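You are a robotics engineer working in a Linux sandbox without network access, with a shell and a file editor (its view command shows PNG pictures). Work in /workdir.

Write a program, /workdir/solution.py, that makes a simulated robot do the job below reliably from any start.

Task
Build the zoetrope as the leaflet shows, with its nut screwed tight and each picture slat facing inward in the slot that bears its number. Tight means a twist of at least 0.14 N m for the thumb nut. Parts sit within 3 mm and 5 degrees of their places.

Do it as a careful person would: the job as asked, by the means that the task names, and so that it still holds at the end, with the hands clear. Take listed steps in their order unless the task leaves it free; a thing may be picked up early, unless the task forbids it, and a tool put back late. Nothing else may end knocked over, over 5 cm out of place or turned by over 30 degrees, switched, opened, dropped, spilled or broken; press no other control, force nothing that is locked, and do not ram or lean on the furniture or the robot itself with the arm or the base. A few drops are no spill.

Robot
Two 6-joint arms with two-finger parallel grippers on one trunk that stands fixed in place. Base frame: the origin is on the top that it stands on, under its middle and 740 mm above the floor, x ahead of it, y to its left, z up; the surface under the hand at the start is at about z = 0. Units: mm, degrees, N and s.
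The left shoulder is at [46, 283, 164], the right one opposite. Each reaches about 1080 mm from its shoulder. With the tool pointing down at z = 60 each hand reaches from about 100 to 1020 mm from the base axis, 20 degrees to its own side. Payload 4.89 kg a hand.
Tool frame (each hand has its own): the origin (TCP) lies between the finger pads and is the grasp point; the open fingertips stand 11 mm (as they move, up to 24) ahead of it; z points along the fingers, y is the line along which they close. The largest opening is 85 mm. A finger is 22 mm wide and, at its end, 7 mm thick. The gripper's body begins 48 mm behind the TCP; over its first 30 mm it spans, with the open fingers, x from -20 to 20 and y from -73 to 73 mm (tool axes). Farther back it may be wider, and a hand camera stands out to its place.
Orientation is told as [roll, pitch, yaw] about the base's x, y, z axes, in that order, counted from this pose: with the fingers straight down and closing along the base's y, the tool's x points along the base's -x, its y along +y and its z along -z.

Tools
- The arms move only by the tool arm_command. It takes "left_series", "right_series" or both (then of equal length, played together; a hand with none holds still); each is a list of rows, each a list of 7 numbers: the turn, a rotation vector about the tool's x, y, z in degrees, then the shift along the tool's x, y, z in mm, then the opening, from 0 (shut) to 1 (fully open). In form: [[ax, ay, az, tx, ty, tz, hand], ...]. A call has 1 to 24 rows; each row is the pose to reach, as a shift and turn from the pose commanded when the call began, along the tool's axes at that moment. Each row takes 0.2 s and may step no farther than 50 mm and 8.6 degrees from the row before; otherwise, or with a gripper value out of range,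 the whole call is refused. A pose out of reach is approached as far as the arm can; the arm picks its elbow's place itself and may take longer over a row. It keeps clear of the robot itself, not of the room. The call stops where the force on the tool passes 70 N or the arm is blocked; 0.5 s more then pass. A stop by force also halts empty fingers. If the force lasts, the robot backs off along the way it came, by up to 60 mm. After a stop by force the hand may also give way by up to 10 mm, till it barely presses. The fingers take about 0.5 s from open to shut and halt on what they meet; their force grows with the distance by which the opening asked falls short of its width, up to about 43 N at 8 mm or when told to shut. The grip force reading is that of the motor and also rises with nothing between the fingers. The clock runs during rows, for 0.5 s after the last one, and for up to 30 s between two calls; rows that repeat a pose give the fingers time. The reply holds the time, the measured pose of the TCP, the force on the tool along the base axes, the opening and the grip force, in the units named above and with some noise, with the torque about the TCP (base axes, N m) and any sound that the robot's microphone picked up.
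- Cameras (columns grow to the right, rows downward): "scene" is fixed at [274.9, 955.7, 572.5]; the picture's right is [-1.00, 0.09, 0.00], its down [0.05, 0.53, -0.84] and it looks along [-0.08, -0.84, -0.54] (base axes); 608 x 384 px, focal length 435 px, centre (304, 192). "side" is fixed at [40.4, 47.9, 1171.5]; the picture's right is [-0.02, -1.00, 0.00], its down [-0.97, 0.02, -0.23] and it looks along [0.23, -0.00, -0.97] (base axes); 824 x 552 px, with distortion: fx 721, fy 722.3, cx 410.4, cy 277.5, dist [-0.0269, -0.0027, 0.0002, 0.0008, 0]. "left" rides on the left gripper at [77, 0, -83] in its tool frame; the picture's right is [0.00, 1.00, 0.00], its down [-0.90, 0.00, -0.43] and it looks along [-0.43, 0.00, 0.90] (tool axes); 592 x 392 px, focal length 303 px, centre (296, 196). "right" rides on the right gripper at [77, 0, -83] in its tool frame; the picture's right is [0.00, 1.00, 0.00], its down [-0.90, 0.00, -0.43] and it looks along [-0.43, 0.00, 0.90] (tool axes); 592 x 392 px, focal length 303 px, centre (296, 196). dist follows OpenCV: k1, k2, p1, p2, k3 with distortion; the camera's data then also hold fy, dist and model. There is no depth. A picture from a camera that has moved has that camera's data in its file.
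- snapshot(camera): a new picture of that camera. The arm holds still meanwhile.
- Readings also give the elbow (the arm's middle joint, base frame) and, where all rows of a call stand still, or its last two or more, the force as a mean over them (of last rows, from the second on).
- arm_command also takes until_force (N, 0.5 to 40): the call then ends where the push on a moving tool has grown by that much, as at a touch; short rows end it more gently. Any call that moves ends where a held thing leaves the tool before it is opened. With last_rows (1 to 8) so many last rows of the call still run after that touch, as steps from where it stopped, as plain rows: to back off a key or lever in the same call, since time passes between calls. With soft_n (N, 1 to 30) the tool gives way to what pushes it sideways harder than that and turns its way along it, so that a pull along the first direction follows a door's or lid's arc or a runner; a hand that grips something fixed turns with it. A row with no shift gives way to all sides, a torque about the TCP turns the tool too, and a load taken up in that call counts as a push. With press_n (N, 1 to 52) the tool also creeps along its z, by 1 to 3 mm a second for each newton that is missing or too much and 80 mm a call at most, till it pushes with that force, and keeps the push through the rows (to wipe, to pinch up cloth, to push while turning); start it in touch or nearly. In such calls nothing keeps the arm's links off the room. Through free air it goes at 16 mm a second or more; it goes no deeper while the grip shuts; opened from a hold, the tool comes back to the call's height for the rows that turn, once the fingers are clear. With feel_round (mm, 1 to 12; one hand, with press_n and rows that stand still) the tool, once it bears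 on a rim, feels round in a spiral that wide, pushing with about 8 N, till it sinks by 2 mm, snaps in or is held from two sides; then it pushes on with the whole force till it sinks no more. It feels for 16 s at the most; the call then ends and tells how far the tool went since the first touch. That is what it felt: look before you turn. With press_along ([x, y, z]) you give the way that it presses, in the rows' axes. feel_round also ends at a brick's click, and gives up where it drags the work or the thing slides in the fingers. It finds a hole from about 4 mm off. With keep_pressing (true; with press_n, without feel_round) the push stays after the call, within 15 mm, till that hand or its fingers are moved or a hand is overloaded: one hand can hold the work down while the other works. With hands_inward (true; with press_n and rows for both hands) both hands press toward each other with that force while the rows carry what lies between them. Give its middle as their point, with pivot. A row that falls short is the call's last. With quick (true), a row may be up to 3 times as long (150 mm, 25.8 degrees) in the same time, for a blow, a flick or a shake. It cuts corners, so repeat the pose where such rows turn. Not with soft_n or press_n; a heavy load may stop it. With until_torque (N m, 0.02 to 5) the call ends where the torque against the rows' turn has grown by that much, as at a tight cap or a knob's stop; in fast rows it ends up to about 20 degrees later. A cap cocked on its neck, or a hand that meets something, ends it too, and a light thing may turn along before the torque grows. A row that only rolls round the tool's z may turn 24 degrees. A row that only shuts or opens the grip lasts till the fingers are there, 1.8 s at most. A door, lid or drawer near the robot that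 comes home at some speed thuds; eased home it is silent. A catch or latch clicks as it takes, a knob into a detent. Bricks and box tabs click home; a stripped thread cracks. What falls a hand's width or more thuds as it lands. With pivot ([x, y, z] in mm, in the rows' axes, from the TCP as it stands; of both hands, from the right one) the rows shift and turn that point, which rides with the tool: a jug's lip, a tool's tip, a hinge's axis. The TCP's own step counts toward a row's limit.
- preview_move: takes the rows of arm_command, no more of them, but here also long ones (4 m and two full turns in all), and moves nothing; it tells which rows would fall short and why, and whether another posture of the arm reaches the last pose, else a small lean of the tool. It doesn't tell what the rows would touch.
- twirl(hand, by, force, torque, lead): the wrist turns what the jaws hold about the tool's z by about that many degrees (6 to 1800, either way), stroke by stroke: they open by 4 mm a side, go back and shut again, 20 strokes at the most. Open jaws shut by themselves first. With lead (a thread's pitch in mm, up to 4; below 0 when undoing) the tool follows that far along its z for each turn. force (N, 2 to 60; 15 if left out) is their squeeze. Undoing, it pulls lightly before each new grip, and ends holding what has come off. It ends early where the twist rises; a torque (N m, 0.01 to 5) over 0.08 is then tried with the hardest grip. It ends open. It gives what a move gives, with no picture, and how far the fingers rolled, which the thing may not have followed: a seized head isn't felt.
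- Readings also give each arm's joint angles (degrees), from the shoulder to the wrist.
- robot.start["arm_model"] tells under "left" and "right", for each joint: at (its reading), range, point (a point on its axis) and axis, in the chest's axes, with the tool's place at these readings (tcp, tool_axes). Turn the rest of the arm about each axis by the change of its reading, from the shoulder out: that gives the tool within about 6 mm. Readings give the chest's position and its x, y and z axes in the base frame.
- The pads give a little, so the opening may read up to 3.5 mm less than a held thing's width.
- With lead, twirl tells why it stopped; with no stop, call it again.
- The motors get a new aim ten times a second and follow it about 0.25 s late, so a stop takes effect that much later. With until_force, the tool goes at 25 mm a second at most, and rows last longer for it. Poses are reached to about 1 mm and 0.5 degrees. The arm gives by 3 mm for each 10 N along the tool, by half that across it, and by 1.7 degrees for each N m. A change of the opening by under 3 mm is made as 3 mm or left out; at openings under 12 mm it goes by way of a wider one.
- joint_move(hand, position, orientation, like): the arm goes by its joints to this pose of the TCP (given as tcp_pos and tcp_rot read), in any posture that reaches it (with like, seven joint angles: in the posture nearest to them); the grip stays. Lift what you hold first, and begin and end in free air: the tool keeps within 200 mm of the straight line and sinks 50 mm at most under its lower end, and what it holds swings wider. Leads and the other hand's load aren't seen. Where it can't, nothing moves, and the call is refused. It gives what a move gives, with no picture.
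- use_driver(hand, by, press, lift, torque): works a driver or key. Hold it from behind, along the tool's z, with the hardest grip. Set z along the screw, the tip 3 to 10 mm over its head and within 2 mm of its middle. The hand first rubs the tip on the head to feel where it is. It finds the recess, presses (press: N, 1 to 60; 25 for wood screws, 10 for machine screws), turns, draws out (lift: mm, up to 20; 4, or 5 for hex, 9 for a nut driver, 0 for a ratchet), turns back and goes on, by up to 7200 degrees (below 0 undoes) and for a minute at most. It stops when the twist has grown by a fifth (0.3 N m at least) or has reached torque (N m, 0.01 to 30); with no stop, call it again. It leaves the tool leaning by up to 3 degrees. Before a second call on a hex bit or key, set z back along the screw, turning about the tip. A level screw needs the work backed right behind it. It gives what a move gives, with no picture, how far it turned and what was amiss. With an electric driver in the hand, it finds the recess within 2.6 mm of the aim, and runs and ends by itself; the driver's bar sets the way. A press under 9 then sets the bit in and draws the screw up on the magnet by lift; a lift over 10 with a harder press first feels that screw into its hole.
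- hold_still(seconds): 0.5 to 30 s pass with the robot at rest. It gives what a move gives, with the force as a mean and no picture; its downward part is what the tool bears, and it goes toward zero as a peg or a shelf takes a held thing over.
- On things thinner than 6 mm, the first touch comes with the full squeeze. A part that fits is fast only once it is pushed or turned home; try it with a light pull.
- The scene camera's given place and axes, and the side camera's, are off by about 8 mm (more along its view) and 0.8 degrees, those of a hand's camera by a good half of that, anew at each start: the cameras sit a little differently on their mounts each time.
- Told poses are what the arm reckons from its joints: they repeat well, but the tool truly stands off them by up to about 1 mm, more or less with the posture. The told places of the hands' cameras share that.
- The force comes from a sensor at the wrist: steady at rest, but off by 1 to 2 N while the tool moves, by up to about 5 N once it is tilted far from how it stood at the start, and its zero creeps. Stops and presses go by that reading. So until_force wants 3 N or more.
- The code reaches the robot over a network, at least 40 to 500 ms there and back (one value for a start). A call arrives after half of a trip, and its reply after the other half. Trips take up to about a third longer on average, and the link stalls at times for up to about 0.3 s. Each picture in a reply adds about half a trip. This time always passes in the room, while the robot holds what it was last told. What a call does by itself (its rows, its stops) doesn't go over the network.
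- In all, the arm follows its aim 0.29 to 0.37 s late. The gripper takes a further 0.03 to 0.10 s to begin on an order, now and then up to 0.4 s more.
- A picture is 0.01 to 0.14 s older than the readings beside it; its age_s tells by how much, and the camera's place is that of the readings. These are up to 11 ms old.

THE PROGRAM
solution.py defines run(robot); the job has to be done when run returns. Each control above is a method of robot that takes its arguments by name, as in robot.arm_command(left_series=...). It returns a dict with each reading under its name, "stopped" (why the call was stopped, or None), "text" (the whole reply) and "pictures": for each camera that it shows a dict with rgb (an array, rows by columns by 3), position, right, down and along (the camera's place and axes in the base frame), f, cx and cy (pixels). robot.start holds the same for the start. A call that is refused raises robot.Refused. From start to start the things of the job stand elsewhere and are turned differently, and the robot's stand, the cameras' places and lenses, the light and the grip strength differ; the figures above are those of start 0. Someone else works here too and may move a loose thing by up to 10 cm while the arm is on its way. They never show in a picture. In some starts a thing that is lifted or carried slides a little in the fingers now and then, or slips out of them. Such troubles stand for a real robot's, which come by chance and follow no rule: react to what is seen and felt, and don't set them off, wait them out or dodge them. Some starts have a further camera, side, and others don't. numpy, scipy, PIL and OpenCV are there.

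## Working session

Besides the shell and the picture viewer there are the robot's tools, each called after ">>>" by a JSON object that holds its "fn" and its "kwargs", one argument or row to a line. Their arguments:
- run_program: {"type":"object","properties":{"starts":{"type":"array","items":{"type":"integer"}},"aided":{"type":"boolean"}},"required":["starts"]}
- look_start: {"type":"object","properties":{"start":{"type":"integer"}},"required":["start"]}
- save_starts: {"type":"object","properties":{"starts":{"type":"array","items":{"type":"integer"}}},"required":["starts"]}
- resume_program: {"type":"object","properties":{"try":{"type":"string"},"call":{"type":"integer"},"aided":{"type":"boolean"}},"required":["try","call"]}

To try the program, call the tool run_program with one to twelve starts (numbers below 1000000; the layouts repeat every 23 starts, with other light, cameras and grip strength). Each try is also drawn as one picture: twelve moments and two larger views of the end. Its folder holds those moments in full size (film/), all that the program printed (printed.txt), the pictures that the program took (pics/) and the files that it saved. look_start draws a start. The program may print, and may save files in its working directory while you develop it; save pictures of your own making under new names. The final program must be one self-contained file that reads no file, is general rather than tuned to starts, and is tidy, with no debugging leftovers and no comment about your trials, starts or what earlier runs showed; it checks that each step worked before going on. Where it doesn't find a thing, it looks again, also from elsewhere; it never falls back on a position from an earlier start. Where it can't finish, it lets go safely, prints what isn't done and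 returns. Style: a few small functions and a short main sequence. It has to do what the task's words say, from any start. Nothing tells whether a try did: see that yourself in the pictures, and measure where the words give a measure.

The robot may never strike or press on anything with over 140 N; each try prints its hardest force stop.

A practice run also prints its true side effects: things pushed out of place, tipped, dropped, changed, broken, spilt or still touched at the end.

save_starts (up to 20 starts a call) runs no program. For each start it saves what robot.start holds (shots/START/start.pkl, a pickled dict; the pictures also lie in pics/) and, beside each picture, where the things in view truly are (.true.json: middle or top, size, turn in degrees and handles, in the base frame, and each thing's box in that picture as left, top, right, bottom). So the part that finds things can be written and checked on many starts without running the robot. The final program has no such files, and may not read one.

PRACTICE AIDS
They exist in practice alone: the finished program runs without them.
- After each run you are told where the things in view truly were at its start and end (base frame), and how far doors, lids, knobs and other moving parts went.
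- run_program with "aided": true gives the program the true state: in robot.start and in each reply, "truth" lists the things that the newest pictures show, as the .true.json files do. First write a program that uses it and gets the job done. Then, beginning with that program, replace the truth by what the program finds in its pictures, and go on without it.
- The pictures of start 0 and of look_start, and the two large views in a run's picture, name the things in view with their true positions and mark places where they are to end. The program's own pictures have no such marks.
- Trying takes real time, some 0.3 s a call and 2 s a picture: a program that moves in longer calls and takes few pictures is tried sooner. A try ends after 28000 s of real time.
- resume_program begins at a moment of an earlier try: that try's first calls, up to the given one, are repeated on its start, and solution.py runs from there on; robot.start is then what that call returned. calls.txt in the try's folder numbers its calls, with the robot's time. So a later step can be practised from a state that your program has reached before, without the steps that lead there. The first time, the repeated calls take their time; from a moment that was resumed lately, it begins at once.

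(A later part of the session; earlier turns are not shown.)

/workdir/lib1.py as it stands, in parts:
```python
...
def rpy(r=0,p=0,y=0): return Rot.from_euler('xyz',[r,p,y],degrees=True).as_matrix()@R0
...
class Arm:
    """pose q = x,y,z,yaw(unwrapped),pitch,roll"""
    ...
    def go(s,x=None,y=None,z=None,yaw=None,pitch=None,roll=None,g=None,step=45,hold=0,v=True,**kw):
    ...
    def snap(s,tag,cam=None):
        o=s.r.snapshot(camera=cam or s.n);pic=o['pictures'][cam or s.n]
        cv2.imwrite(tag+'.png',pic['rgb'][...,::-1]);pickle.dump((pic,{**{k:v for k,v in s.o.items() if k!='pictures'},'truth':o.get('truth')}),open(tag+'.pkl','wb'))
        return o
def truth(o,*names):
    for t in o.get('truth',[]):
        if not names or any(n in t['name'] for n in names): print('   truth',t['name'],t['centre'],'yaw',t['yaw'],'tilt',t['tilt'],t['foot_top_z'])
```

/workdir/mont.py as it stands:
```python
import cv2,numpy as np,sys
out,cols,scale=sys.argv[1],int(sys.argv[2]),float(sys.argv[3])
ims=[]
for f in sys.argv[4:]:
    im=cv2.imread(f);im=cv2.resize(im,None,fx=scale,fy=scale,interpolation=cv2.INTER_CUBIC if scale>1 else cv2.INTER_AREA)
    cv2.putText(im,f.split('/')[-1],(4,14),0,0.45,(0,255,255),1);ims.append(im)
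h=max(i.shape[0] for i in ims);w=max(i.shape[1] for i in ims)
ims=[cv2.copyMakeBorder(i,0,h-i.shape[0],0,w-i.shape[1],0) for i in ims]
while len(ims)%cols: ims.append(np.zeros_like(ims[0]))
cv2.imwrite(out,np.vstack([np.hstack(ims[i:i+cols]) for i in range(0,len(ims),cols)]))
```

```bash
cd /workdir; cat > meas.py <<'E'
import numpy as np, cv2, pickle
from scipy.spatial.transform import Rotation as Rot
from scipy.optimize import least_squares
from scipy.ndimage import map_coordinates, gaussian_filter
class V:
    def __init__(s,f):
        s.pic,s.o=pickle.load(open(f,'rb'));p=s.pic
        s.R=np.array([p['right'],p['down'],p['along']]).T;u,_,vt=np.linalg.svd(s.R);s.R=u@vt;s.p=np.array(p['position']);s.img=p['rgb'].astype(np.float32)
        s.sm=cv2.GaussianBlur(s.img,(0,0),0.7)
    def proj(s,X,c):
        R=s.R@Rot.from_rotvec([c['ax'],c['ay'],c['az']],degrees=True).as_matrix();p=s.p+s.R@np.array([c['tx'],c['ty'],c['tz']])
        Y=(X-p)@R;u=Y[:,:2]/Y[:,2:];u=u*(1+c['k1']*(u**2).sum(1,keepdims=True))
        return u*c['f']+[s.pic['cx']-.5+c['du'],s.pic['cy']-.5+c['dv']]
    def centre(s,c): return s.p+s.R@np.array([c['tx'],c['ty'],c['tz']])
def circle(x,y,z,r,n=48,a0=0,a1=360):
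    a=np.radians(a0+(a1-a0)*(np.arange(n)+.5)/n);return np.c_[x+r*np.cos(a),y+r*np.sin(a),np.full(n,z)],np.c_[-np.sin(a),np.cos(a),0*a]
def seg(a,b,n=6):
    a,b=np.array(a,float),np.array(b,float);t=((np.arange(n)+.5)/n*.8+.1)[:,None];return a+t*(b-a),np.tile((b-a)/np.linalg.norm(b-a),(n,1))
def fingermask(u,gap=85):
    x=np.abs(u[:,0]-296);return (u[:,1]>262)&(x>gap*1.25-8)|(u[:,0]<6)|(u[:,0]>585)|(u[:,1]<6)|(u[:,1]>385)
def fit(views,model,P,free,ranges=(8,5,3,2,2),prior={},mask=fingermask,thr=2):
    for rg in ranges:
        obs=[]
        for k,v in enumerate(views):
            parts=model(P,v,k);X=np.vstack([p[0] for p in parts]);T=np.vstack([p[1] for p in parts]);pol=np.concatenate([np.full(len(p[0]),p[2] if len(p)>2 else 0) for p in parts])
            u=v.proj(X,P);t=v.proj(X+T*.1,P)-u;t/=np.linalg.norm(t,axis=1,keepdims=True);n=np.c_[-t[:,1],t[:,0]]
            s=np.arange(-rg-1,rg+1.01,.25);prof=0
            for w in(-1,0,1):
                pts=u[:,None]+s[None,:,None]*n[:,None]+w*t[:,None]
                prof=prof+np.stack([map_coordinates(v.sm[...,c],[pts[...,1],pts[...,0]],order=1) for c in range(3)],-1)/3
            d=(prof[:,8:]-prof[:,:-8])/2;g=np.linalg.norm(d,axis=2);g=np.where(pol[:,None]==0,g,pol[:,None]*d.sum(2)/1.7);s=s[4:-4]
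            i=g.argmax(1);ok=(i>0)&(i<len(s)-1)&(g.max(1)>thr)&~mask(u);i=np.clip(i,1,len(s)-2);r=np.arange(len(i))
            a,b,c=g[r,i-1],g[r,i],g[r,i+1];off=s[i]+.25*.5*(a-c)/np.minimum(a-2*b+c,-1e-6)
            obs.append((ok,u+np.clip(off,-20,20)[:,None]*n,n))
        def res(x,split=False):
            Q={**P,**dict(zip(free,x))};out=[]
            for k,(v,(ok,q,n)) in enumerate(zip(views,obs)):
                X=np.vstack([p[0] for p in model(Q,v,k)]);out.append(((v.proj(X,Q)-q)*n).sum(1)[ok])
            if split: return out
            return np.concatenate(out+[[(Q[a]-m)/sd*.3 for a,(m,sd) in prior.items()]])
        r=least_squares(res,[P[a] for a in free],loss='cauchy' if rg<4 else 'soft_l1',f_scale=.4,x_scale='jac',max_nfev=25);P={**P,**dict(zip(free,r.x))}
    print('med',[(len(a),round(float(np.median(np.abs(a))),2)) for a in res(r.x,True)]);print({a:round(float(P[a]),3) for a in free});return P
def draw(v,parts,P,scale=2,box=None,gam=.6):
    im=cv2.resize((255*(v.img[...,::-1]/255)**gam).astype(np.uint8),None,fx=scale,fy=scale,interpolation=cv2.INTER_CUBIC)
    for p in parts:
        for a in v.proj(p[0],P): cv2.circle(im,tuple(int(x) for x in np.round(((a+.5)*scale-.5)*16)),12,(0,0,255),-1,cv2.LINE_AA,4)
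    if box: im=im[box[1]*scale:box[3]*scale,box[0]*scale:box[2]*scale]
    return im
CAM=dict(ax=0,ay=0,az=0,tx=0,ty=0,tz=0,f=302.9,k1=0,du=0,dv=0)
E
cat > /tmp/d.py <<'E'
import sys;sys.path.insert(0,'/workdir')
from meas import *
vs=[V(f'/workdir/runs/004_start0/drum{i}.pkl') for i in range(9)]
P=dict(CAM,x=313,y=429,yaw=-6,zf=6,rd=55,r=11.2,zr=22,ro=96,rs=84,sl=16,sw=2,zh=26,rh=14,rb=5)
for k in range(9): P.update({f'x{k}':0,f'y{k}':0,f'z{k}':0})
def discs(P,v,k):
    return [circle(P['x']+P[f'x{k}']+P['rd']*np.cos(a),P['y']+P[f'y{k}']+P['rd']*np.sin(a),P['zf']+P[f'z{k}'],P['r'],16) for a in np.radians(P['yaw']-30*np.arange(12))]
def rest(P,v,k):
    x,y,dz=P['x']+P[f'x{k}'],P['y']+P[f'y{k}'],P[f'z{k}']
    out=[circle(x,y,P['zr']+dz,P['ro'],72),circle(x,y,P['zh']+dz,P['rh'],24),circle(x,y,P['zh']+dz,P['rb'],12)]
    for a in np.radians(P['yaw']-30*np.arange(12)):
        e=np.array([np.cos(a),np.sin(a),0]);t=np.array([-e[1],e[0],0]);c=np.array([x,y,P['zr']+dz])+P['rs']*e
        cs=[c+P['sw']*e-P['sl']*t,c+P['sw']*e+P['sl']*t,c-P['sw']*e+P['sl']*t,c-P['sw']*e-P['sl']*t]
        for i in range(4): out.append((*seg(cs[i],cs[(i+1)%4],6 if i%2==0 else 1),1))
    return out
P=fit(vs,discs,P,['ax','ay','az','tx','ty','tz','x','y','yaw','rd','r'],(9,7,5,3))
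per=[f'{a}{k}' for k in range(9) for a in 'xyz']
cam=['ax','ay','az','tx','ty','tz']
P=fit(vs,discs,P,cam+['x','y','yaw','rd','r','zf','f','k1']+per,(3,2),prior={a:(0,.1) for a in per})
P=fit(vs,rest,P,['zr','ro','rs','sl','sw','zh','rh','rb'],(6,4,3,2))
both=lambda P,v,k:discs(P,v,k)+rest(P,v,k)
P=fit(vs,both,P,cam+['x','y','yaw','rd','r','zf','f','k1','zr','ro','rs','sl','sw','zh','rh','rb']+per,(2,2),prior={a:(0,.1) for a in per})
pickle.dump(P,open('/workdir/v/P0.pkl','wb'))
cv2.imwrite('/workdir/v/a.png',draw(vs[1],both(P,vs[1],1),P,3))
E
time python3 /tmp/d.py
```

```text
med [(128, 1.08), (79, 1.22), (100, 1.09), (92, 1.11), (99, 1.03), (90, 1.23), (127, 1.26), (108, 1.46), (111, 1.29)]
{'ax': 0.851, 'ay': 1.846, 'az': 0.281, 'tx': -7.369, 'ty': 1.31, 'tz': 3.878, 'x': 313.464, 'y': 428.889, 'yaw': -6.553, 'rd': 56.586, 'r': 8.361}
med [(105, 0.65), (61, 0.75), (89, 0.58), (73, 0.59), (89, 0.65), (72, 0.8), (110, 0.53), (81, 0.56), (76, 0.73)]
{'ax': 1.561, 'ay': 1.549, 'az': 0.416, 'tx': -6.252, 'ty': 1.45, 'tz': 11.281, 'x': 313.062, 'y': 430.855, 'yaw': -6.759, 'rd': 59.038, 'r': 8.579, 'zf': -0.521, 'f': 295.308, 'k1': -0.042, 'x0': -0.018, 'y0': 0.005, 'z0': -0.014, 'x1': 0.681, 'y1': -0.44, 'z1': -0.043, 'x2': 0.123, 'y2': -0.672, 'z2': 0.016, 'x3': -1.071, 'y3': -0.02, 'z3': -0.059, 'x4': -0.045, 'y4': 0.082, 'z4': 0.087, 'x5': -0.65, 'y5': -0.003, 'z5': 0.032, 'x6': 0.796, 'y6': -0.051, 'z6': 0.965, 'x7': 0.009, 'y7': 0.031, 'z7': -0.03, 'x8': -0.022, 'y8': 0.038, 'z8': 0.006}
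med [(77, 0.9), (60, 1.16), (68, 0.78), (63, 0.84), (62, 0.85), (31, 0.91), (127, 0.61), (86, 0.84), (29, 0.69)]
{'zr': 16.643, 'ro': 95.823, 'rs': 85.019, 'sl': 14.659, 'sw': 2.65, 'zh': 29.441, 'rh': 13.311, 'rb': 5.501}
med [(204, 0.68), (134, 0.54), (170, 0.54), (145, 0.65), (159, 0.77), (104, 0.67), (237, 0.44), (194, 0.55), (116, 0.65)]
{'ax': 1.328, 'ay': 1.319, 'az': 0.851, 'tx': -5.134, 'ty': -0.231, 'tz': 6.186, 'x': 313.492, 'y': 431.442, 'yaw': -7.294, 'rd': 60.105, 'r': 8.747, 'zf': -2.332, 'f': 301.186, 'k1': -0.031, 'zr': 14.395, 'ro': 96.857, 'rs': 86.468, 'sl': 14.774, 'sw': 2.387, 'zh': 29.125, 'rh': 13.745, 'rb': 5.27, 'x0': -0.061, 'y0': 0.143, 'z0': -1.774, 'x1': 1.034, 'y1': -0.92, 'z1': 1.883, 'x2': 0.031, 'y2': -0.898, 'z2': 0.1, 'x3': -1.324, 'y3': -0.048, 'z3': -0.019, 'x4': -0.121, 'y4': 0.01, 'z4': -0.591, 'x5': -0.497, 'y5': 0.975, 'z5': -0.599, 'x6': 0.695, 'y6': -0.003, 'z6': 0.013, 'x7': 0.038, 'y7': 0.043, 'z7': 0.006, 'x8': 0.076, 'y8': -0.06, 'z8': -2.606}
real	0m42.085s
user	0m54.366s
sys	0m0.169s
```

View /workdir/v/a.png

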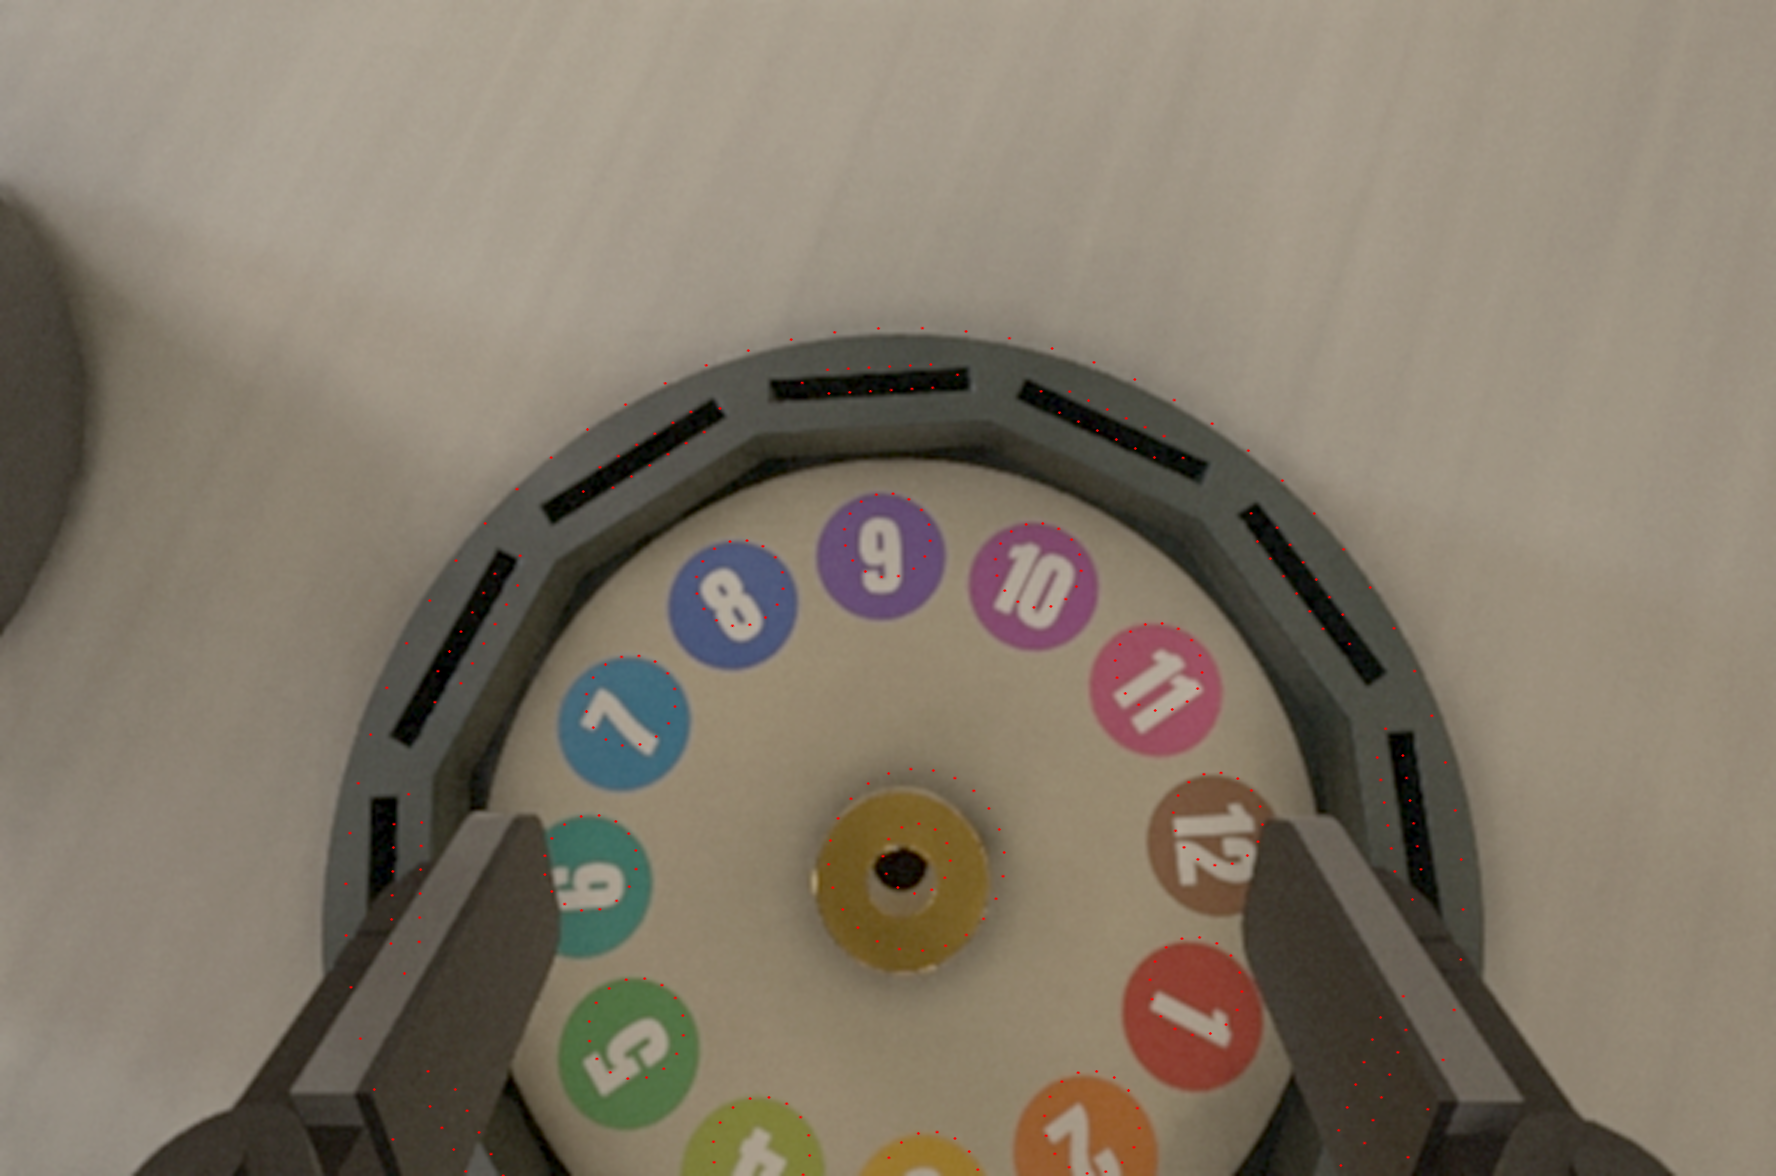

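```bash
cd /workdir; python3 - <<'E'
s=open('meas.py').read()
s=s.replace("g=np.where(pol[:,None]==0,g,pol[:,None]*d.sum(2)/1.7)","pm=prof.min(2);g=np.where(pol[:,None]==0,g,pol[:,None]*(pm[:,8:]-pm[:,:-8])/2)")
s=s.replace("print({a:round(float(P[a]),3) for a in free})","print(' '.join(f'{a}={P[a]:.2f}' for a in free))")
open('meas.py','w').write(s)
s=open('/tmp/d.py').read()
s=s.replace("return [circle(P['x']+P[f'x{k}']+P['rd']*np.cos(a),P['y']+P[f'y{k}']+P['rd']*np.sin(a),P['zf']+P[f'z{k}'],P['r'],16) for","return [(*circle(P['x']+P[f'x{k}']+P['rd']*np.cos(a),P['y']+P[f'y{k}']+P['rd']*np.sin(a),P['zf']+P[f'z{k}'],P['r'],16),1) for")
s=s.replace("(9,7,5,3)","(14,9,7,5,3)").replace("sl=16","sl=18").replace("[circle(x,y,P['zr']+dz,P['ro'],72),circle(x,y,P['zh']+dz,P['rh'],24),circle(x,y,P['zh']+dz,P['rb'],12)]","[(*circle(x,y,P['zr']+dz,P['ro'],72),1),(*circle(x,y,P['zh']+dz,P['rh'],24),1),circle(x,y,P['zh']+dz,P['rb'],12)]")
s=s.replace("(0,.1)","(0,1)").replace("f_scale","f_scale")
open('/tmp/d.py','w').write(s)
E
export OMP_NUM_THREADS=1 OPENBLAS_NUM_THREADS=1; time python3 /tmp/d.py
```

```text
med [(192, 0.37), (134, 0.23), (159, 0.26), (119, 0.32), (136, 0.34), (142, 0.33), (192, 0.37), (192, 0.31), (176, 0.32)]
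ax=0.01 ay=-0.47 az=-0.18 tx=-0.54 ty=-6.12 tz=6.80 x=313.47 y=428.97 yaw=-6.12 rd=57.25 r=12.10
med [(192, 0.36), (134, 0.17), (160, 0.25), (119, 0.2), (135, 0.27), (142, 0.27), (192, 0.32), (192, 0.24), (176, 0.29)]
ax=0.24 ay=-0.47 az=-0.07 tx=-0.53 ty=-6.01 tz=9.81 x=313.30 y=429.57 yaw=-6.25 rd=57.83 r=12.22 zf=4.07 f=298.77 k1=-0.01 x0=-0.05 y0=-0.08 z0=0.33 x1=0.05 y1=-0.27 z1=0.14 x2=0.22 y2=-0.14 z2=-0.39 x3=-0.54 y3=-0.09 z3=-0.33 x4=0.19 y4=0.19 z4=-0.13 x5=-0.13 y5=0.04 z5=0.11 x6=0.18 y6=0.18 z6=0.01 x7=-0.05 y7=0.25 z7=-0.04 x8=0.07 y8=-0.08 z8=0.28
med [(160, 0.14), (138, 0.17), (130, 0.16), (125, 0.24), (119, 0.13), (181, 0.24), (240, 0.21), (244, 0.21), (197, 0.28)]
zr=17.95 ro=97.06 rs=87.12 sl=18.39 sw=2.23 zh=23.71 rh=13.78 rb=5.17
med [(352, 0.25), (273, 0.18), (291, 0.19), (237, 0.2), (255, 0.19), (321, 0.2), (432, 0.22), (437, 0.19), (369, 0.21)]
ax=0.03 ay=-0.49 az=-0.07 tx=-0.39 ty=-6.07 tz=7.67 x=313.48 y=429.02 yaw=-6.25 rd=57.31 r=12.11 zf=5.84 f=301.83 k1=-0.00 zr=19.41 ro=96.26 rs=86.44 sl=18.27 sw=2.21 zh=25.43 rh=13.64 rb=5.20 x0=-0.05 y0=-0.09 z0=0.30 x1=0.03 y1=-0.14 z1=0.34 x2=-0.00 y2=-0.10 z2=-0.20 x3=-0.31 y3=-0.03 z3=-0.17 x4=-0.14 y4=0.10 z4=-0.10 x5=0.07 y5=0.10 z5=-0.06 x6=0.19 y6=0.06 z6=-0.06 x7=0.08 y7=0.23 z7=-0.05 x8=0.13 y8=-0.13 z8=0.02
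real	0m16.012s
user	0m15.658s
sys	0m0.155s
```

```bash
cd /workdir; export OMP_NUM_THREADS=1 OPENBLAS_NUM_THREADS=1; cat > /tmp/f.py <<'E'
import sys;sys.path.insert(0,'/workdir')
from meas import *
C=dict(CAM,ax=.03,ay=-.49,az=-.07,tx=-.39,ty=-6.07,tz=7.1)
vs=[V(f'/workdir/runs/004_start0/foot{i}.pkl') for i in range(6)]
P=dict(C,x=294,y=30,z0=6,r0=75,z1=46,r1=21,rs=5,rt=3.5,zs=88,zt=99.5)
def cyl(v,P,x,y,r,za,zb,n=10):
    d=np.array([x,y])-v.centre(P)[:2];D=np.linalg.norm(d);a=np.arctan2(d[1],d[0]);b=np.arccos(min(1,r/D))
    return [seg([x+r*np.cos(a+np.pi+s*b),y+r*np.sin(a+np.pi+s*b),za],[x+r*np.cos(a+np.pi+s*b),y+r*np.sin(a+np.pi+s*b),zb],n) for s in(1,-1)]
def foot(P,v,k):
    out=[(*circle(P['x'],P['y'],P['z0'],P['r0'],72),1),circle(P['x'],P['y'],P['z1'],P['r1'],36)]
    if k!=4: out+=cyl(v,P,P['x'],P['y'],P['rs'],52,85)
    return out
P=fit(vs,foot,P,['x','y','z0','r0','z1','r1','rs'],(8,5,3,2,2),thr=1)
ims=[]
for k in (0,1,2,3,4,5):
    v=vs[k];u=v.proj(np.array([[294,30,70.]]),P)[0].astype(int)
    x0,y0=np.clip(u[0]-60,0,592-120),np.clip(u[1]-60,0,392-120)
    ims.append(draw(v,foot(P,v,k)+[circle(P['x'],P['y'],P['zt'],P['rt'],8),circle(P['x'],P['y'],P['zs'],P['rs'],8)],P,4,(x0,y0,x0+120,y0+120)))
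vs=[V(f'/workdir/runs/004_start0/collar{i}.pkl') for i in range(4)]
P=dict(C,x=145,y=112,z=14,r=18,rb=5.2)
col=lambda P,v,k:[(*circle(P['x'],P['y'],P['z'],P['r'],36),-1),(*circle(P['x'],P['y'],P['z'],P['rb'],16),1)]
P=fit(vs,col,P,['x','y','z','r','rb'],(6,3,2,2),thr=1)
for k in (0,3):
    v=vs[k];u=v.proj(np.array([[145,112,10.]]),P)[0].astype(int);x0,y0=u-60
    ims.append(draw(v,col(P,v,k),P,4,(x0,y0,x0+120,y0+120)))
cv2.imwrite('/workdir/v/a.png',np.vstack([np.hstack(ims[:4]),np.hstack(ims[4:])]))
E
python3 /tmp/f.py; d=runs/004_start0; python3 mont.py v/b.png 3 1 $d/fing60.png $d/fing30.png $d/fing0.png
```

```text
med [(111, 0.29), (117, 0.29), (120, 0.48), (119, 0.38), (92, 0.25), (91, 0.59)]
x=294.72 y=29.94 z0=9.81 r0=74.67 z1=49.39 r1=23.90 rs=4.85
med [(52, 0.12), (52, 0.26), (52, 0.13), (52, 0.45)]
x=145.00 y=112.19 z=13.27 r=18.07 rb=5.19
```

View /workdir/v/a.png

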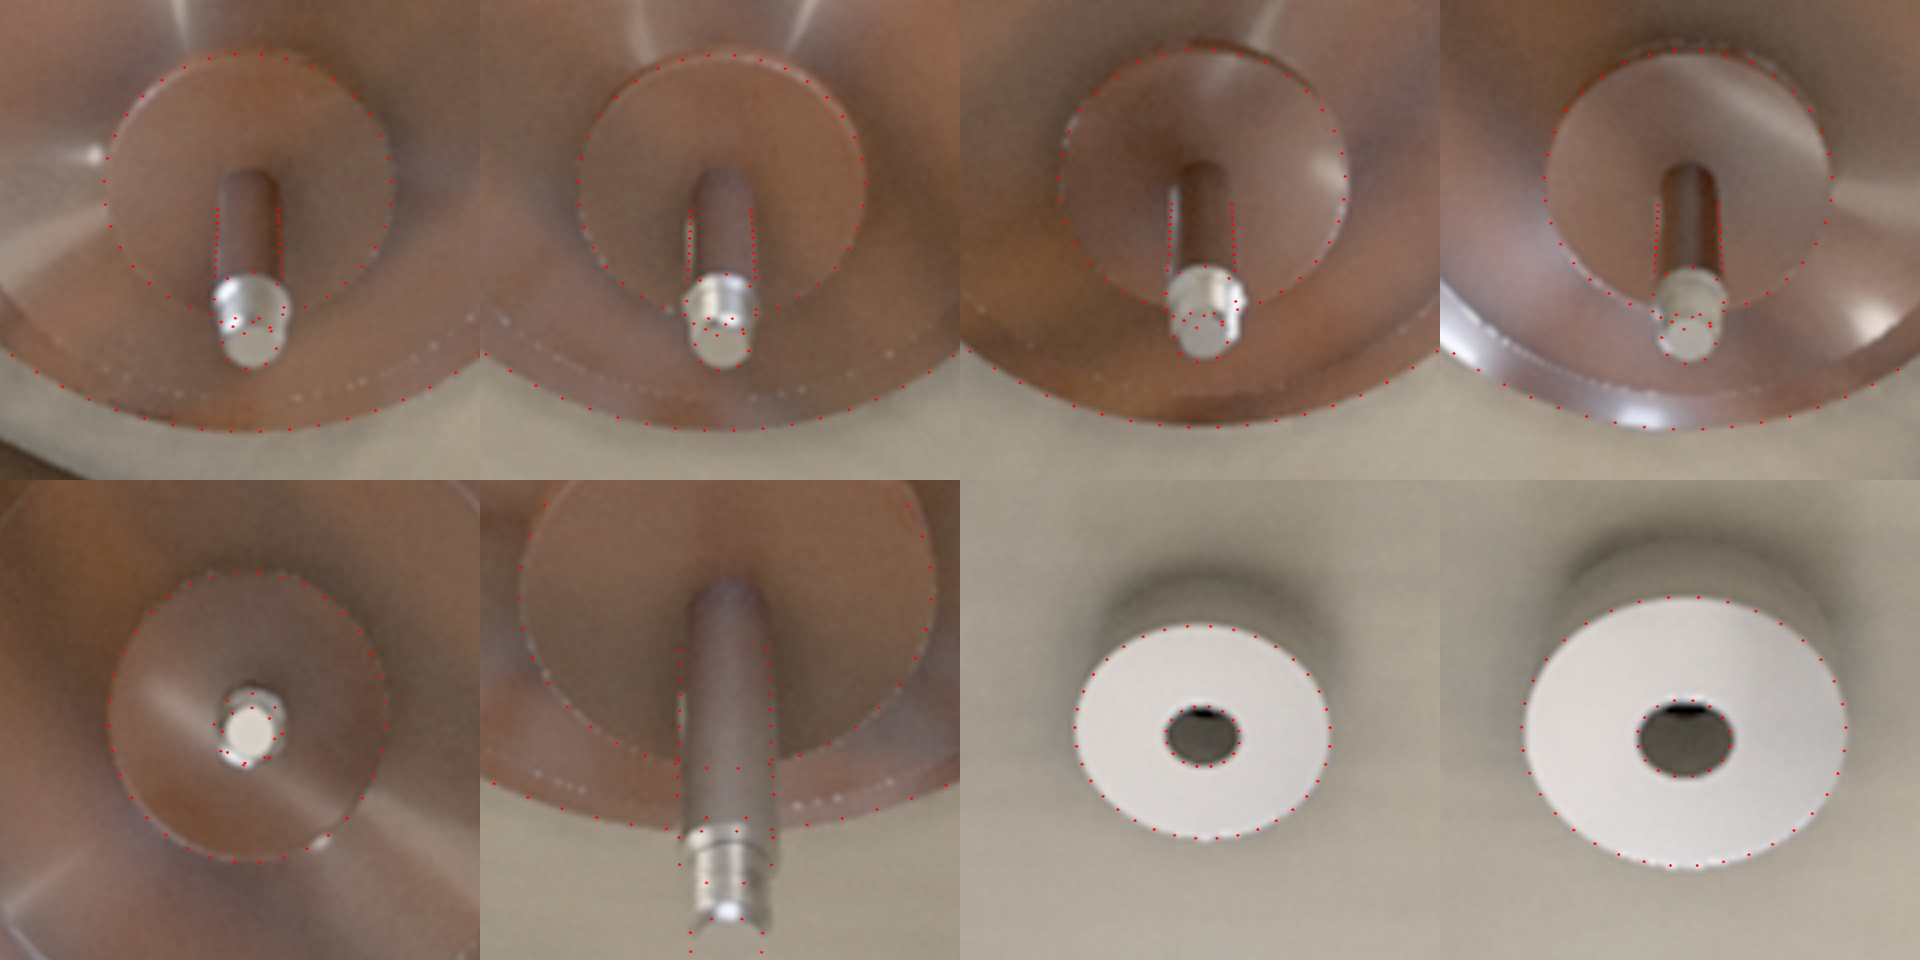

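View /workdir/v/b.png

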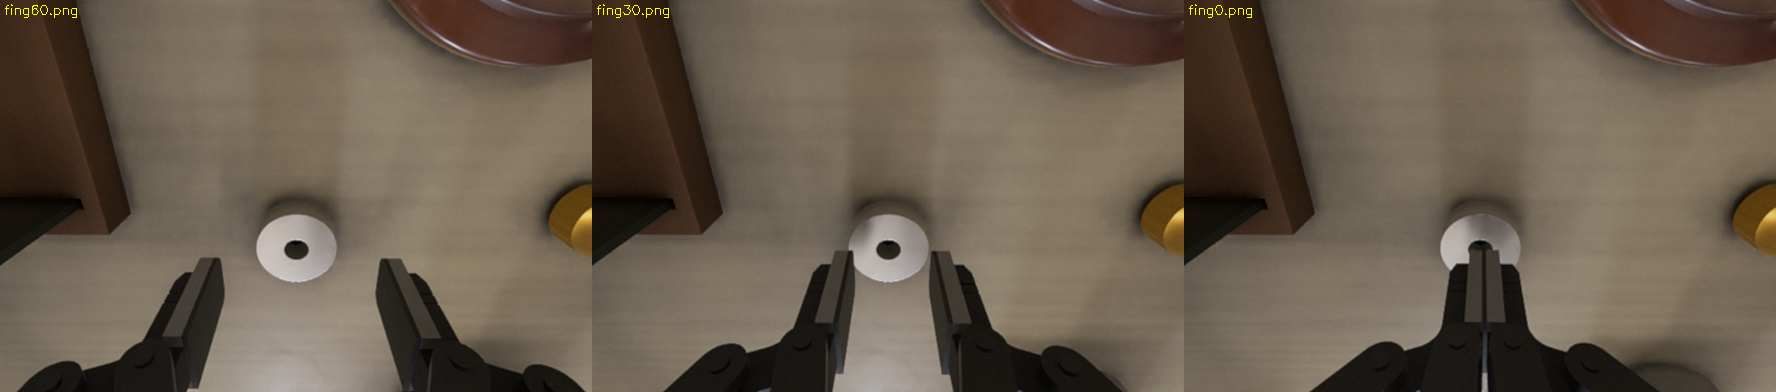

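```bash
cd /workdir; cat > /tmp/g.py <<'E'
import sys;sys.path.insert(0,'/workdir')
from meas import *
from lib1 import rpy
import json,glob
def rel(pic,o,n):
    R=rpy(*o[n+'_tcp_rot']);Rc=np.array([pic['right'],pic['down'],pic['along']]).T
    N=np.array([[0,1,0],[-.9022,0,-.4313],[-.4313,0,.9022]]).T
    return np.round(R.T@(np.array(pic['position'])-o[n+'_tcp_pos']),1),np.round(Rot.from_matrix(N.T@R.T@Rc).as_rotvec(degrees=True),2)
for f in ['drum0','drum3','drum6','foot1','foot4','collar0','collar2','collar3','fing0']:
    v=V(f'/workdir/runs/004_start0/{f}.pkl');print(f,*rel(v.pic,v.o,'left'),v.pic['age_s'])
for f in ['nut0','hoop0','foot0']:
    v=V(f'/workdir/runs/002_start0/{f}.pkl');print(f,v.pic['position'])
for i in range(12):
    s=pickle.load(open(f'/workdir/shots/{i}/start.pkl','rb'));print(i,*rel(s['pictures']['left'],s,'left'),*rel(s['pictures']['right'],s,'right'))
print(open('/workdir/runs/004_start0/pics/000_left.json').read())
E
python3 /tmp/g.py
```

```text
drum0 [ 76.8   0.3 -83.9] [0.   0.11 0.07] 0.044
drum3 [ 76.7  -0.1 -84. ] [ 0.02 -0.    0.05] 0.022
drum6 [ 77.    0.6 -83.7] [0.1  0.06 0.04] 0.033
foot1 [ 76.9  -0.6 -83.6] [ 0.01 -0.07  0.05] 0.019
foot4 [ 77.3   0.7 -83.4] [0.06 0.04 0.01] 0.025
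collar0 [ 77.2   0.6 -83.8] [0.18 0.   0.04] 0.046
collar2 [ 76.3   0.3 -83.9] [0.07 0.02 0.14] 0.044
collar3 [ 77.    0.4 -83.6] [0.16 0.05 0.03] 0.031
fing0 [ 77.    0.6 -83.6] [0.16 0.01 0.11] 0.048
nut0 [ 64.  -20.6 132.4]
hoop0 [ 223.7 -341.3  231.5]
foot0 [163.   29.  218.1]
0 [ 76.4  -0.7 -83.8] [ 0.01 -0.03  0.04] [ 76.   -0.4 -82.5] [-0.01 -0.03  0.03]
1 [ 77.2   0.6 -83.6] [-0.01 -0.01 -0.08] [ 77.7   0.2 -82.7] [-0.05  0.   -0.1 ]
2 [ 76.8  -0.7 -83.6] [ 0.06 -0.16  0.01] [ 76.2  -0.9 -82.6] [ 0.02 -0.11  0.01]
3 [ 76.6  -0.5 -83.8] [-0.02 -0.02 -0.02] [ 75.9   0.  -82.8] [ 0.05 -0.04  0.07]
4 [ 77.2  -0.4 -83.2] [ 0.04 -0.02 -0.06] [ 77.2  -0.8 -82.6] [ 0.06 -0.02 -0.07]
5 [ 77.3   0.5 -83.3] [ 0.06  0.   -0.07] [ 77.6   0.2 -82.6] [ 0.12 -0.   -0.07]
6 [ 76.3   0.  -83.6] [ 0.09 -0.03  0.05] [ 76.4   0.6 -83.1] [ 0.09 -0.02  0.04]
7 [ 76.6  -0.2 -83.4] [0.01 0.05 0.02] [ 76.2   0.3 -82.7] [-0.01  0.07  0.06]
8 [ 77.5   0.  -83.6] [ 0.05  0.18 -0.05] [ 77.4  -0.7 -82.7] [-0.01  0.18 -0.01]
9 [ 76.2  -0.1 -83.7] [0.12 0.15 0.  ] [ 76.3   0.6 -82.7] [0.04 0.13 0.04]
10 [ 77.4  -0.1 -83.7] [ 0.13 -0.01 -0.02] [ 77.5  -1.  -82.9] [ 0.13 -0.01 -0.07]
11 [ 77.7   0.  -83.2] [0.11 0.09 0.  ] [ 77.3  -0.5 -83. ] [ 0.14  0.1  -0.06]
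{"position": [430.0, 240.6, 339.2], "right": [0.001, 1.0, -0.0002], "down": [0.9022, -0.0007, 0.4312], "along": [0.4312, -0.0006, -0.9022], "f": 302.9, "cx": 296.0, "cy": 196.0, "age_s": 0.046}
```

```bash
cd /workdir; cat > /tmp/g.py <<'E'
import sys;sys.path.insert(0,'/workdir')
from meas import *
C=dict(CAM,ax=.03,ay=-.49,az=-.07,tx=-.39,ty=-6.07,tz=7.1)
for f in ['collar3','fing60']:
    v=V(f'/workdir/runs/004_start0/{f}.pkl');print(v.p,v.R.round(3).T,v.proj(np.array([[145,112.2,13.3]]),C),v.centre(C))
    g=v.img.min(2);m=(g>170);m[:200]=0;m[290:]=0;ys,xs=np.nonzero(m);print(xs.mean(),ys.mean())
E
python3 /tmp/g.py
```

```text
[222.1 111.3 134.1] [[ 0.002 -1.     0.004]
 [-0.903  0.     0.429]
 [-0.429 -0.005 -0.903]] [[295.3922048  249.30351895]] [224.53855258 111.65376021 125.08139063]
282.9529854254819 253.8594264221909
[222.1 111.4 134.1] [[ 0.002 -1.     0.004]
 [-0.903  0.     0.429]
 [-0.429 -0.005 -0.903]] [[295.59475585 249.30336513]] [224.53848881 111.7544034  125.08139864]
281.62214137214136 255.260395010395
```

```bash
cd /workdir; cat lib1.py > solution.py; cat >> solution.py <<'E'
def run(robot):
    L,R=Arm(robot,'left'),Arm(robot,'right')
    L.go(400,280,330,v=False);R.go(400,-250,330,v=False)
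    L.go(170,110,200,-180,g=55,v=False)
    L.go(170,20,200,v=False);L.go(160,-10,60,v=False,hold=2);L.snap('nut0');L.go(z=130,v=False)
    L.go(144.6,112.9,130,v=False);L.go(z=40,v=False);L.go(z=24.5,hold=2);L.go(g=0,hold=4);L.go(z=60);truth(L.snap('c0'),'collar')
    L.go(z=140,v=False);L.go(294.3,30.6,140,v=False);L.go(z=129,hold=2);truth(L.snap('c1'),'collar')
    L.go(z=70,until_force=5,step=5);truth(L.snap('c2'),'collar')
    L.go(g=50,hold=3);L.go(z=170);truth(L.snap('c3'),'collar')
    L.go(330,200,250,-70,35,v=False);L.go(313,429,140,v=False)
    e=np.array([np.cos(np.radians(-70)),np.sin(np.radians(-70))])*6
    L.go(313.1+e[0],429.7+e[1],60,v=False);L.go(z=33,hold=2);L.snap('d0');L.go(g=0,hold=4);L.go(z=80,step=20);truth(L.snap('d1'),'drum')
    L.go(z=170,v=False);L.go(294.3+e[0],30.6+e[1],170,step=30);L.go(z=138,hold=2);truth(L.snap('d2'),'drum');L.snap('d2s','scene')
    L.go(z=93,until_force=5,step=5);truth(L.snap('d3'),'drum')
    L.go(g=50,hold=3);L.go(z=170);truth(L.snap('d4'),'drum')
E
```

```text
(no output)
```

>>> {"fn": "run_program", "kwargs": {
  "starts": [0],
  "aided": true
}}

```text
start 0: the program ran to its end; ended at 65 s after 40 calls; force stops 0; side effects: none; picture: runs/005_start0/film.png
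truly, at the start (base frame, mm): zoetrope foot middle [294.0, 30.0, 50.0], turned -105.0 degrees; steel collar middle [145.0, 112.0, 7.0], turned -75.0 degrees; slotted drum middle [313.0, 429.0, 13.0], turned -96.0 degrees; picture slat middle [265.0, -96.0, 53.0], turned -90.0 degrees; picture slat middle [170.0, 216.0, 53.0], turned -90.0 degrees; picture slat middle [360.0, 216.0, 53.0], turned -90.0 degrees; picture slat middle [170.0, -96.0, 53.0], turned -90.0 degrees; picture slat middle [265.0, 216.0, 53.0], turned -90.0 degrees; picture slat middle [360.0, -96.0, 53.0], turned -90.0 degrees; picture slat middle [170.0, 280.0, 53.0], turned -90.0 degrees; picture slat middle [265.0, -160.0, 53.0], turned -90.0 degrees; picture slat middle [360.0, -160.0, 53.0], turned -90.0 degrees; picture slat middle [265.0, 280.0, 53.0], turned -90.0 degrees; picture slat middle [170.0, -160.0, 53.0], turned -90.0 degrees; picture slat middle [360.0, 280.0, 53.0], turned -90.0 degrees; red hoop middle [286.0, -341.0, 10.0], turned -62.0 degrees
truly, at the end (base frame, mm): zoetrope foot middle [294.0, 30.0, 50.0], turned -105.0 degrees; steel collar middle [295.0, 30.0, 57.0], turned -75.0 degrees; slotted drum middle [294.0, 30.0, 77.0], turned -96.0 degrees; picture slat middle [265.0, -96.0, 53.0], turned -90.0 degrees; picture slat middle [170.0, 216.0, 53.0], turned -90.0 degrees; picture slat middle [360.0, 216.0, 53.0], turned -90.0 degrees; picture slat middle [170.0, -96.0, 53.0], turned -90.0 degrees; picture slat middle [265.0, 216.0, 53.0], turned -90.0 degrees; picture slat middle [360.0, -96.0, 53.0], turned -90.0 degrees; picture slat middle [170.0, 280.0, 53.0], turned -90.0 degrees; picture slat middle [265.0, -160.0, 53.0], turned -90.0 degrees;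 picture slat middle [360.0, -160.0, 53.0], turned -90.0 degrees; picture slat middle [265.0, 280.0, 53.0], turned -90.0 degrees; picture slat middle [170.0, -160.0, 53.0], turned -90.0 degrees; picture slat middle [360.0, 280.0, 53.0], turned -90.0 degrees; red hoop middle [286.0, -341.0, 10.0], turned -62.0 degrees
0 | got 294.4 31.1 129.0 -179.9 -0.1 0.1 | F -0.4 -0.3 -0.5 | T 0.04 -0.07 0.03 | gap 34.8 42.5 | J1 41.7 
   truth steel collar [295.0, 31.0, 112.0] yaw -75.0 tilt 0 [105.0, 119.0]
l 32.0 cmd 294.3 30.6 70.0 -180.0 0.0 | got 294.2 30.4 74.6 -179.9 -0.1 0.1 | F 0.6 -0.3 0.5 | T 0.00 0.04 0.03 | gap 34.8 43.3 | J1 41.8 ["stopped in row 12 (left hand): the force on the tool changed by as much as was asked; the commanded pose now lies on the row's line, as far along as the tool got"]
   truth steel collar [295.0, 30.0, 57.0] yaw -75.0 tilt 0 [50.0, 64.0]
l 34.5 cmd 294.2 30.4 74.6 -179.9 -0.1 | got 294.1 30.5 74.6 -179.9 -0.1 0.0 | F 0.3 0.1 0.3 | T -0.01 0.05 0.03 | gap 50.1 0.1 | J1 41.8 
l 36.1 cmd 294.2 30.4 170.0 -179.9 -0.1 | got 293.7 31.0 170.4 -179.9 0.0 0.1 | F -0.3 0.0 -0.4 | T 0.01 -0.03 0.02 | gap 50.1 0.1 | J1 41.8 
   truth steel collar [295.0, 30.0, 57.0] yaw -75.0 tilt 0 [50.0, 64.0]
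l 45.6 cmd 315.2 424.1 33.0 -70.0 35.0 | got 315.1 424.2 34.0 -70.0 35.0 0.2 | F -0.3 -0.2 -1.5 | T 0.13 -0.02 -0.04 | gap 50.1 0.0 | J1 -1.4 
l 48.3 cmd 315.2 424.1 33.0 -70.0 35.0 | got 315.0 424.0 34.0 -70.0 35.0 0.2 | F -0.6 -0.6 -1.4 | T 0.21 -0.11 -0.03 | gap 27.9 42.6 | J1 -1.4 
l 49.9 cmd 315.2 424.1 80.0 -70.0 35.0 | got 315.2 424.3 80.8 -70.0 35.0 0.2 | F 0.2 0.0 -4.5 | T 0.13 0.05 0.01 | gap 27.9 43.0 | J1 -1.4 
   truth slotted drum [314.0, 430.0, 60.0] yaw -96.0 tilt 0 [47.0, 73.0]
l 55.5 cmd 296.4 25.0 170.0 -70.0 35.0 | got 295.7 24.8 169.7 -70.0 35.1 0.2 | F 0.0 0.0 -4.1 | T 0.07 0.03 -0.02 | gap 27.9 42.7 | J1 48.8 
l 57.1 cmd 296.4 25.0 138.0 -70.0 35.0 | got 296.0 24.9 138.0 -70.0 35.0 0.2 | F -0.4 -0.1 -4.0 | T 0.10 -0.01 -0.03 | gap 27.9 42.8 | J1 48.8 
   truth slotted drum [294.0, 30.0, 117.0] yaw -96.0 tilt 0 [104.0, 130.0]
l 60.9 cmd 296.4 25.0 93.0 -70.0 35.0 | got 296.1 25.5 98.0 -70.0 35.0 0.2 | F 0.0 -1.2 -4.7 | T 0.11 0.00 -0.03 | gap 27.9 43.1 | J1 48.7 ["stopped in row 9 (left hand): the force on the tool changed by as much as was asked; the commanded pose now lies on the row's line, as far along as the tool got"]
   truth slotted drum [294.0, 30.0, 77.0] yaw -96.0 tilt 0 [64.0, 90.0]
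l 63.4 cmd 296.1 25.5 98.0 -70.0 35.0 | got 296.0 25.5 98.2 -70.0 35.0 0.2 | F -0.1 0.0 -1.4 | T 0.08 0.03 -0.01 | gap 50.4 0.0 | J1 48.7 
l 64.7 cmd 296.1 25.5 170.0 -70.0 35.0 | got 296.0 24.7 170.2 -70.0 34.9 0.2 | F -0.2 -0.2 -2.0 | T 0.18 0.03 -0.05 | gap 50.4 0.1 | J1 48.8 
   truth slotted drum [294.0, 30.0, 77.0] yaw -96.0 tilt 0 [64.0, 90.0]
```

```bash
cd /workdir; d=runs/005_start0; python3 mont.py v/a.png 3 1 $d/nut0.png $d/c1.png $d/c3.png $d/d0.png $d/d2.png $d/d4.png; cat > /tmp/g.py <<'E'
import sys;sys.path.insert(0,'/workdir')
from meas import *
C=dict(CAM,ax=.03,ay=-.49,az=-.07,tx=-.39,ty=-6.07,tz=7.1)
def hit(v,u,z):
    R=v.R@Rot.from_rotvec([C['ax'],C['ay'],C['az']],degrees=True).as_matrix();d=R@np.array([(u[0]-295.5)/302.9,(u[1]-195.5)/302.9,1]);p=v.centre(C);return p+d*(z-p[2])/d[2]
for f in ['005_start0/nut0','002_start0/foot0']:
    v=V(f'/workdir/runs/{f}.pkl');i=v.img;m=((i[...,0]>2.2*i[...,2])&(i[...,1]>.55*i[...,0])&(i[...,0]>40)).astype(np.uint8)
    n,l,st,c=cv2.connectedComponentsWithStats(m)
    for k in range(1,n):
        if st[k,4]>800: print(f,st[k],hit(v,c[k],8))
E
python3 /tmp/g.py
```

```text
005_start0/nut0 [  7   0  65  48 891] [251.74604131  85.09038656   8.        ]
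005_start0/nut0 [  42    0  235  101 8682] [244.90753854  41.00685316   8.        ]
005_start0/nut0 [ 436    0   70  219 1285] [234.86049474 -79.30546369   8.        ]
005_start0/nut0 [ 536    0   56   77 1276] [ 246.72304682 -107.93138081    8.        ]
005_start0/nut0 [ 228    6  124   90 1838] [238.98247069  -7.38586305   8.        ]
005_start0/nut0 [ 489  125   74  100 2607] [ 184.34289919 -113.28551533    8.        ]
005_start0/nut0 [437 158  36  72 823] [176.16076523 -81.92826642   8.        ]
005_start0/nut0 [ 285  201   64   67 3330] [158.03787651 -18.72125918   8.        ]
002_start0/foot0 [ 190   18   55   58 2465] [157.94612387 -19.67333931   8.        ]
002_start0/foot0 [ 485   41  107  283 8580] [275.36641332 220.23022377   8.        ]
002_start0/foot0 [    0    43   174   279 20641] [ 246.96844584 -123.54797954    8.        ]
002_start0/foot0 [ 206  156  190  137 9925] [289.89061433  39.35299764   8.        ]
```

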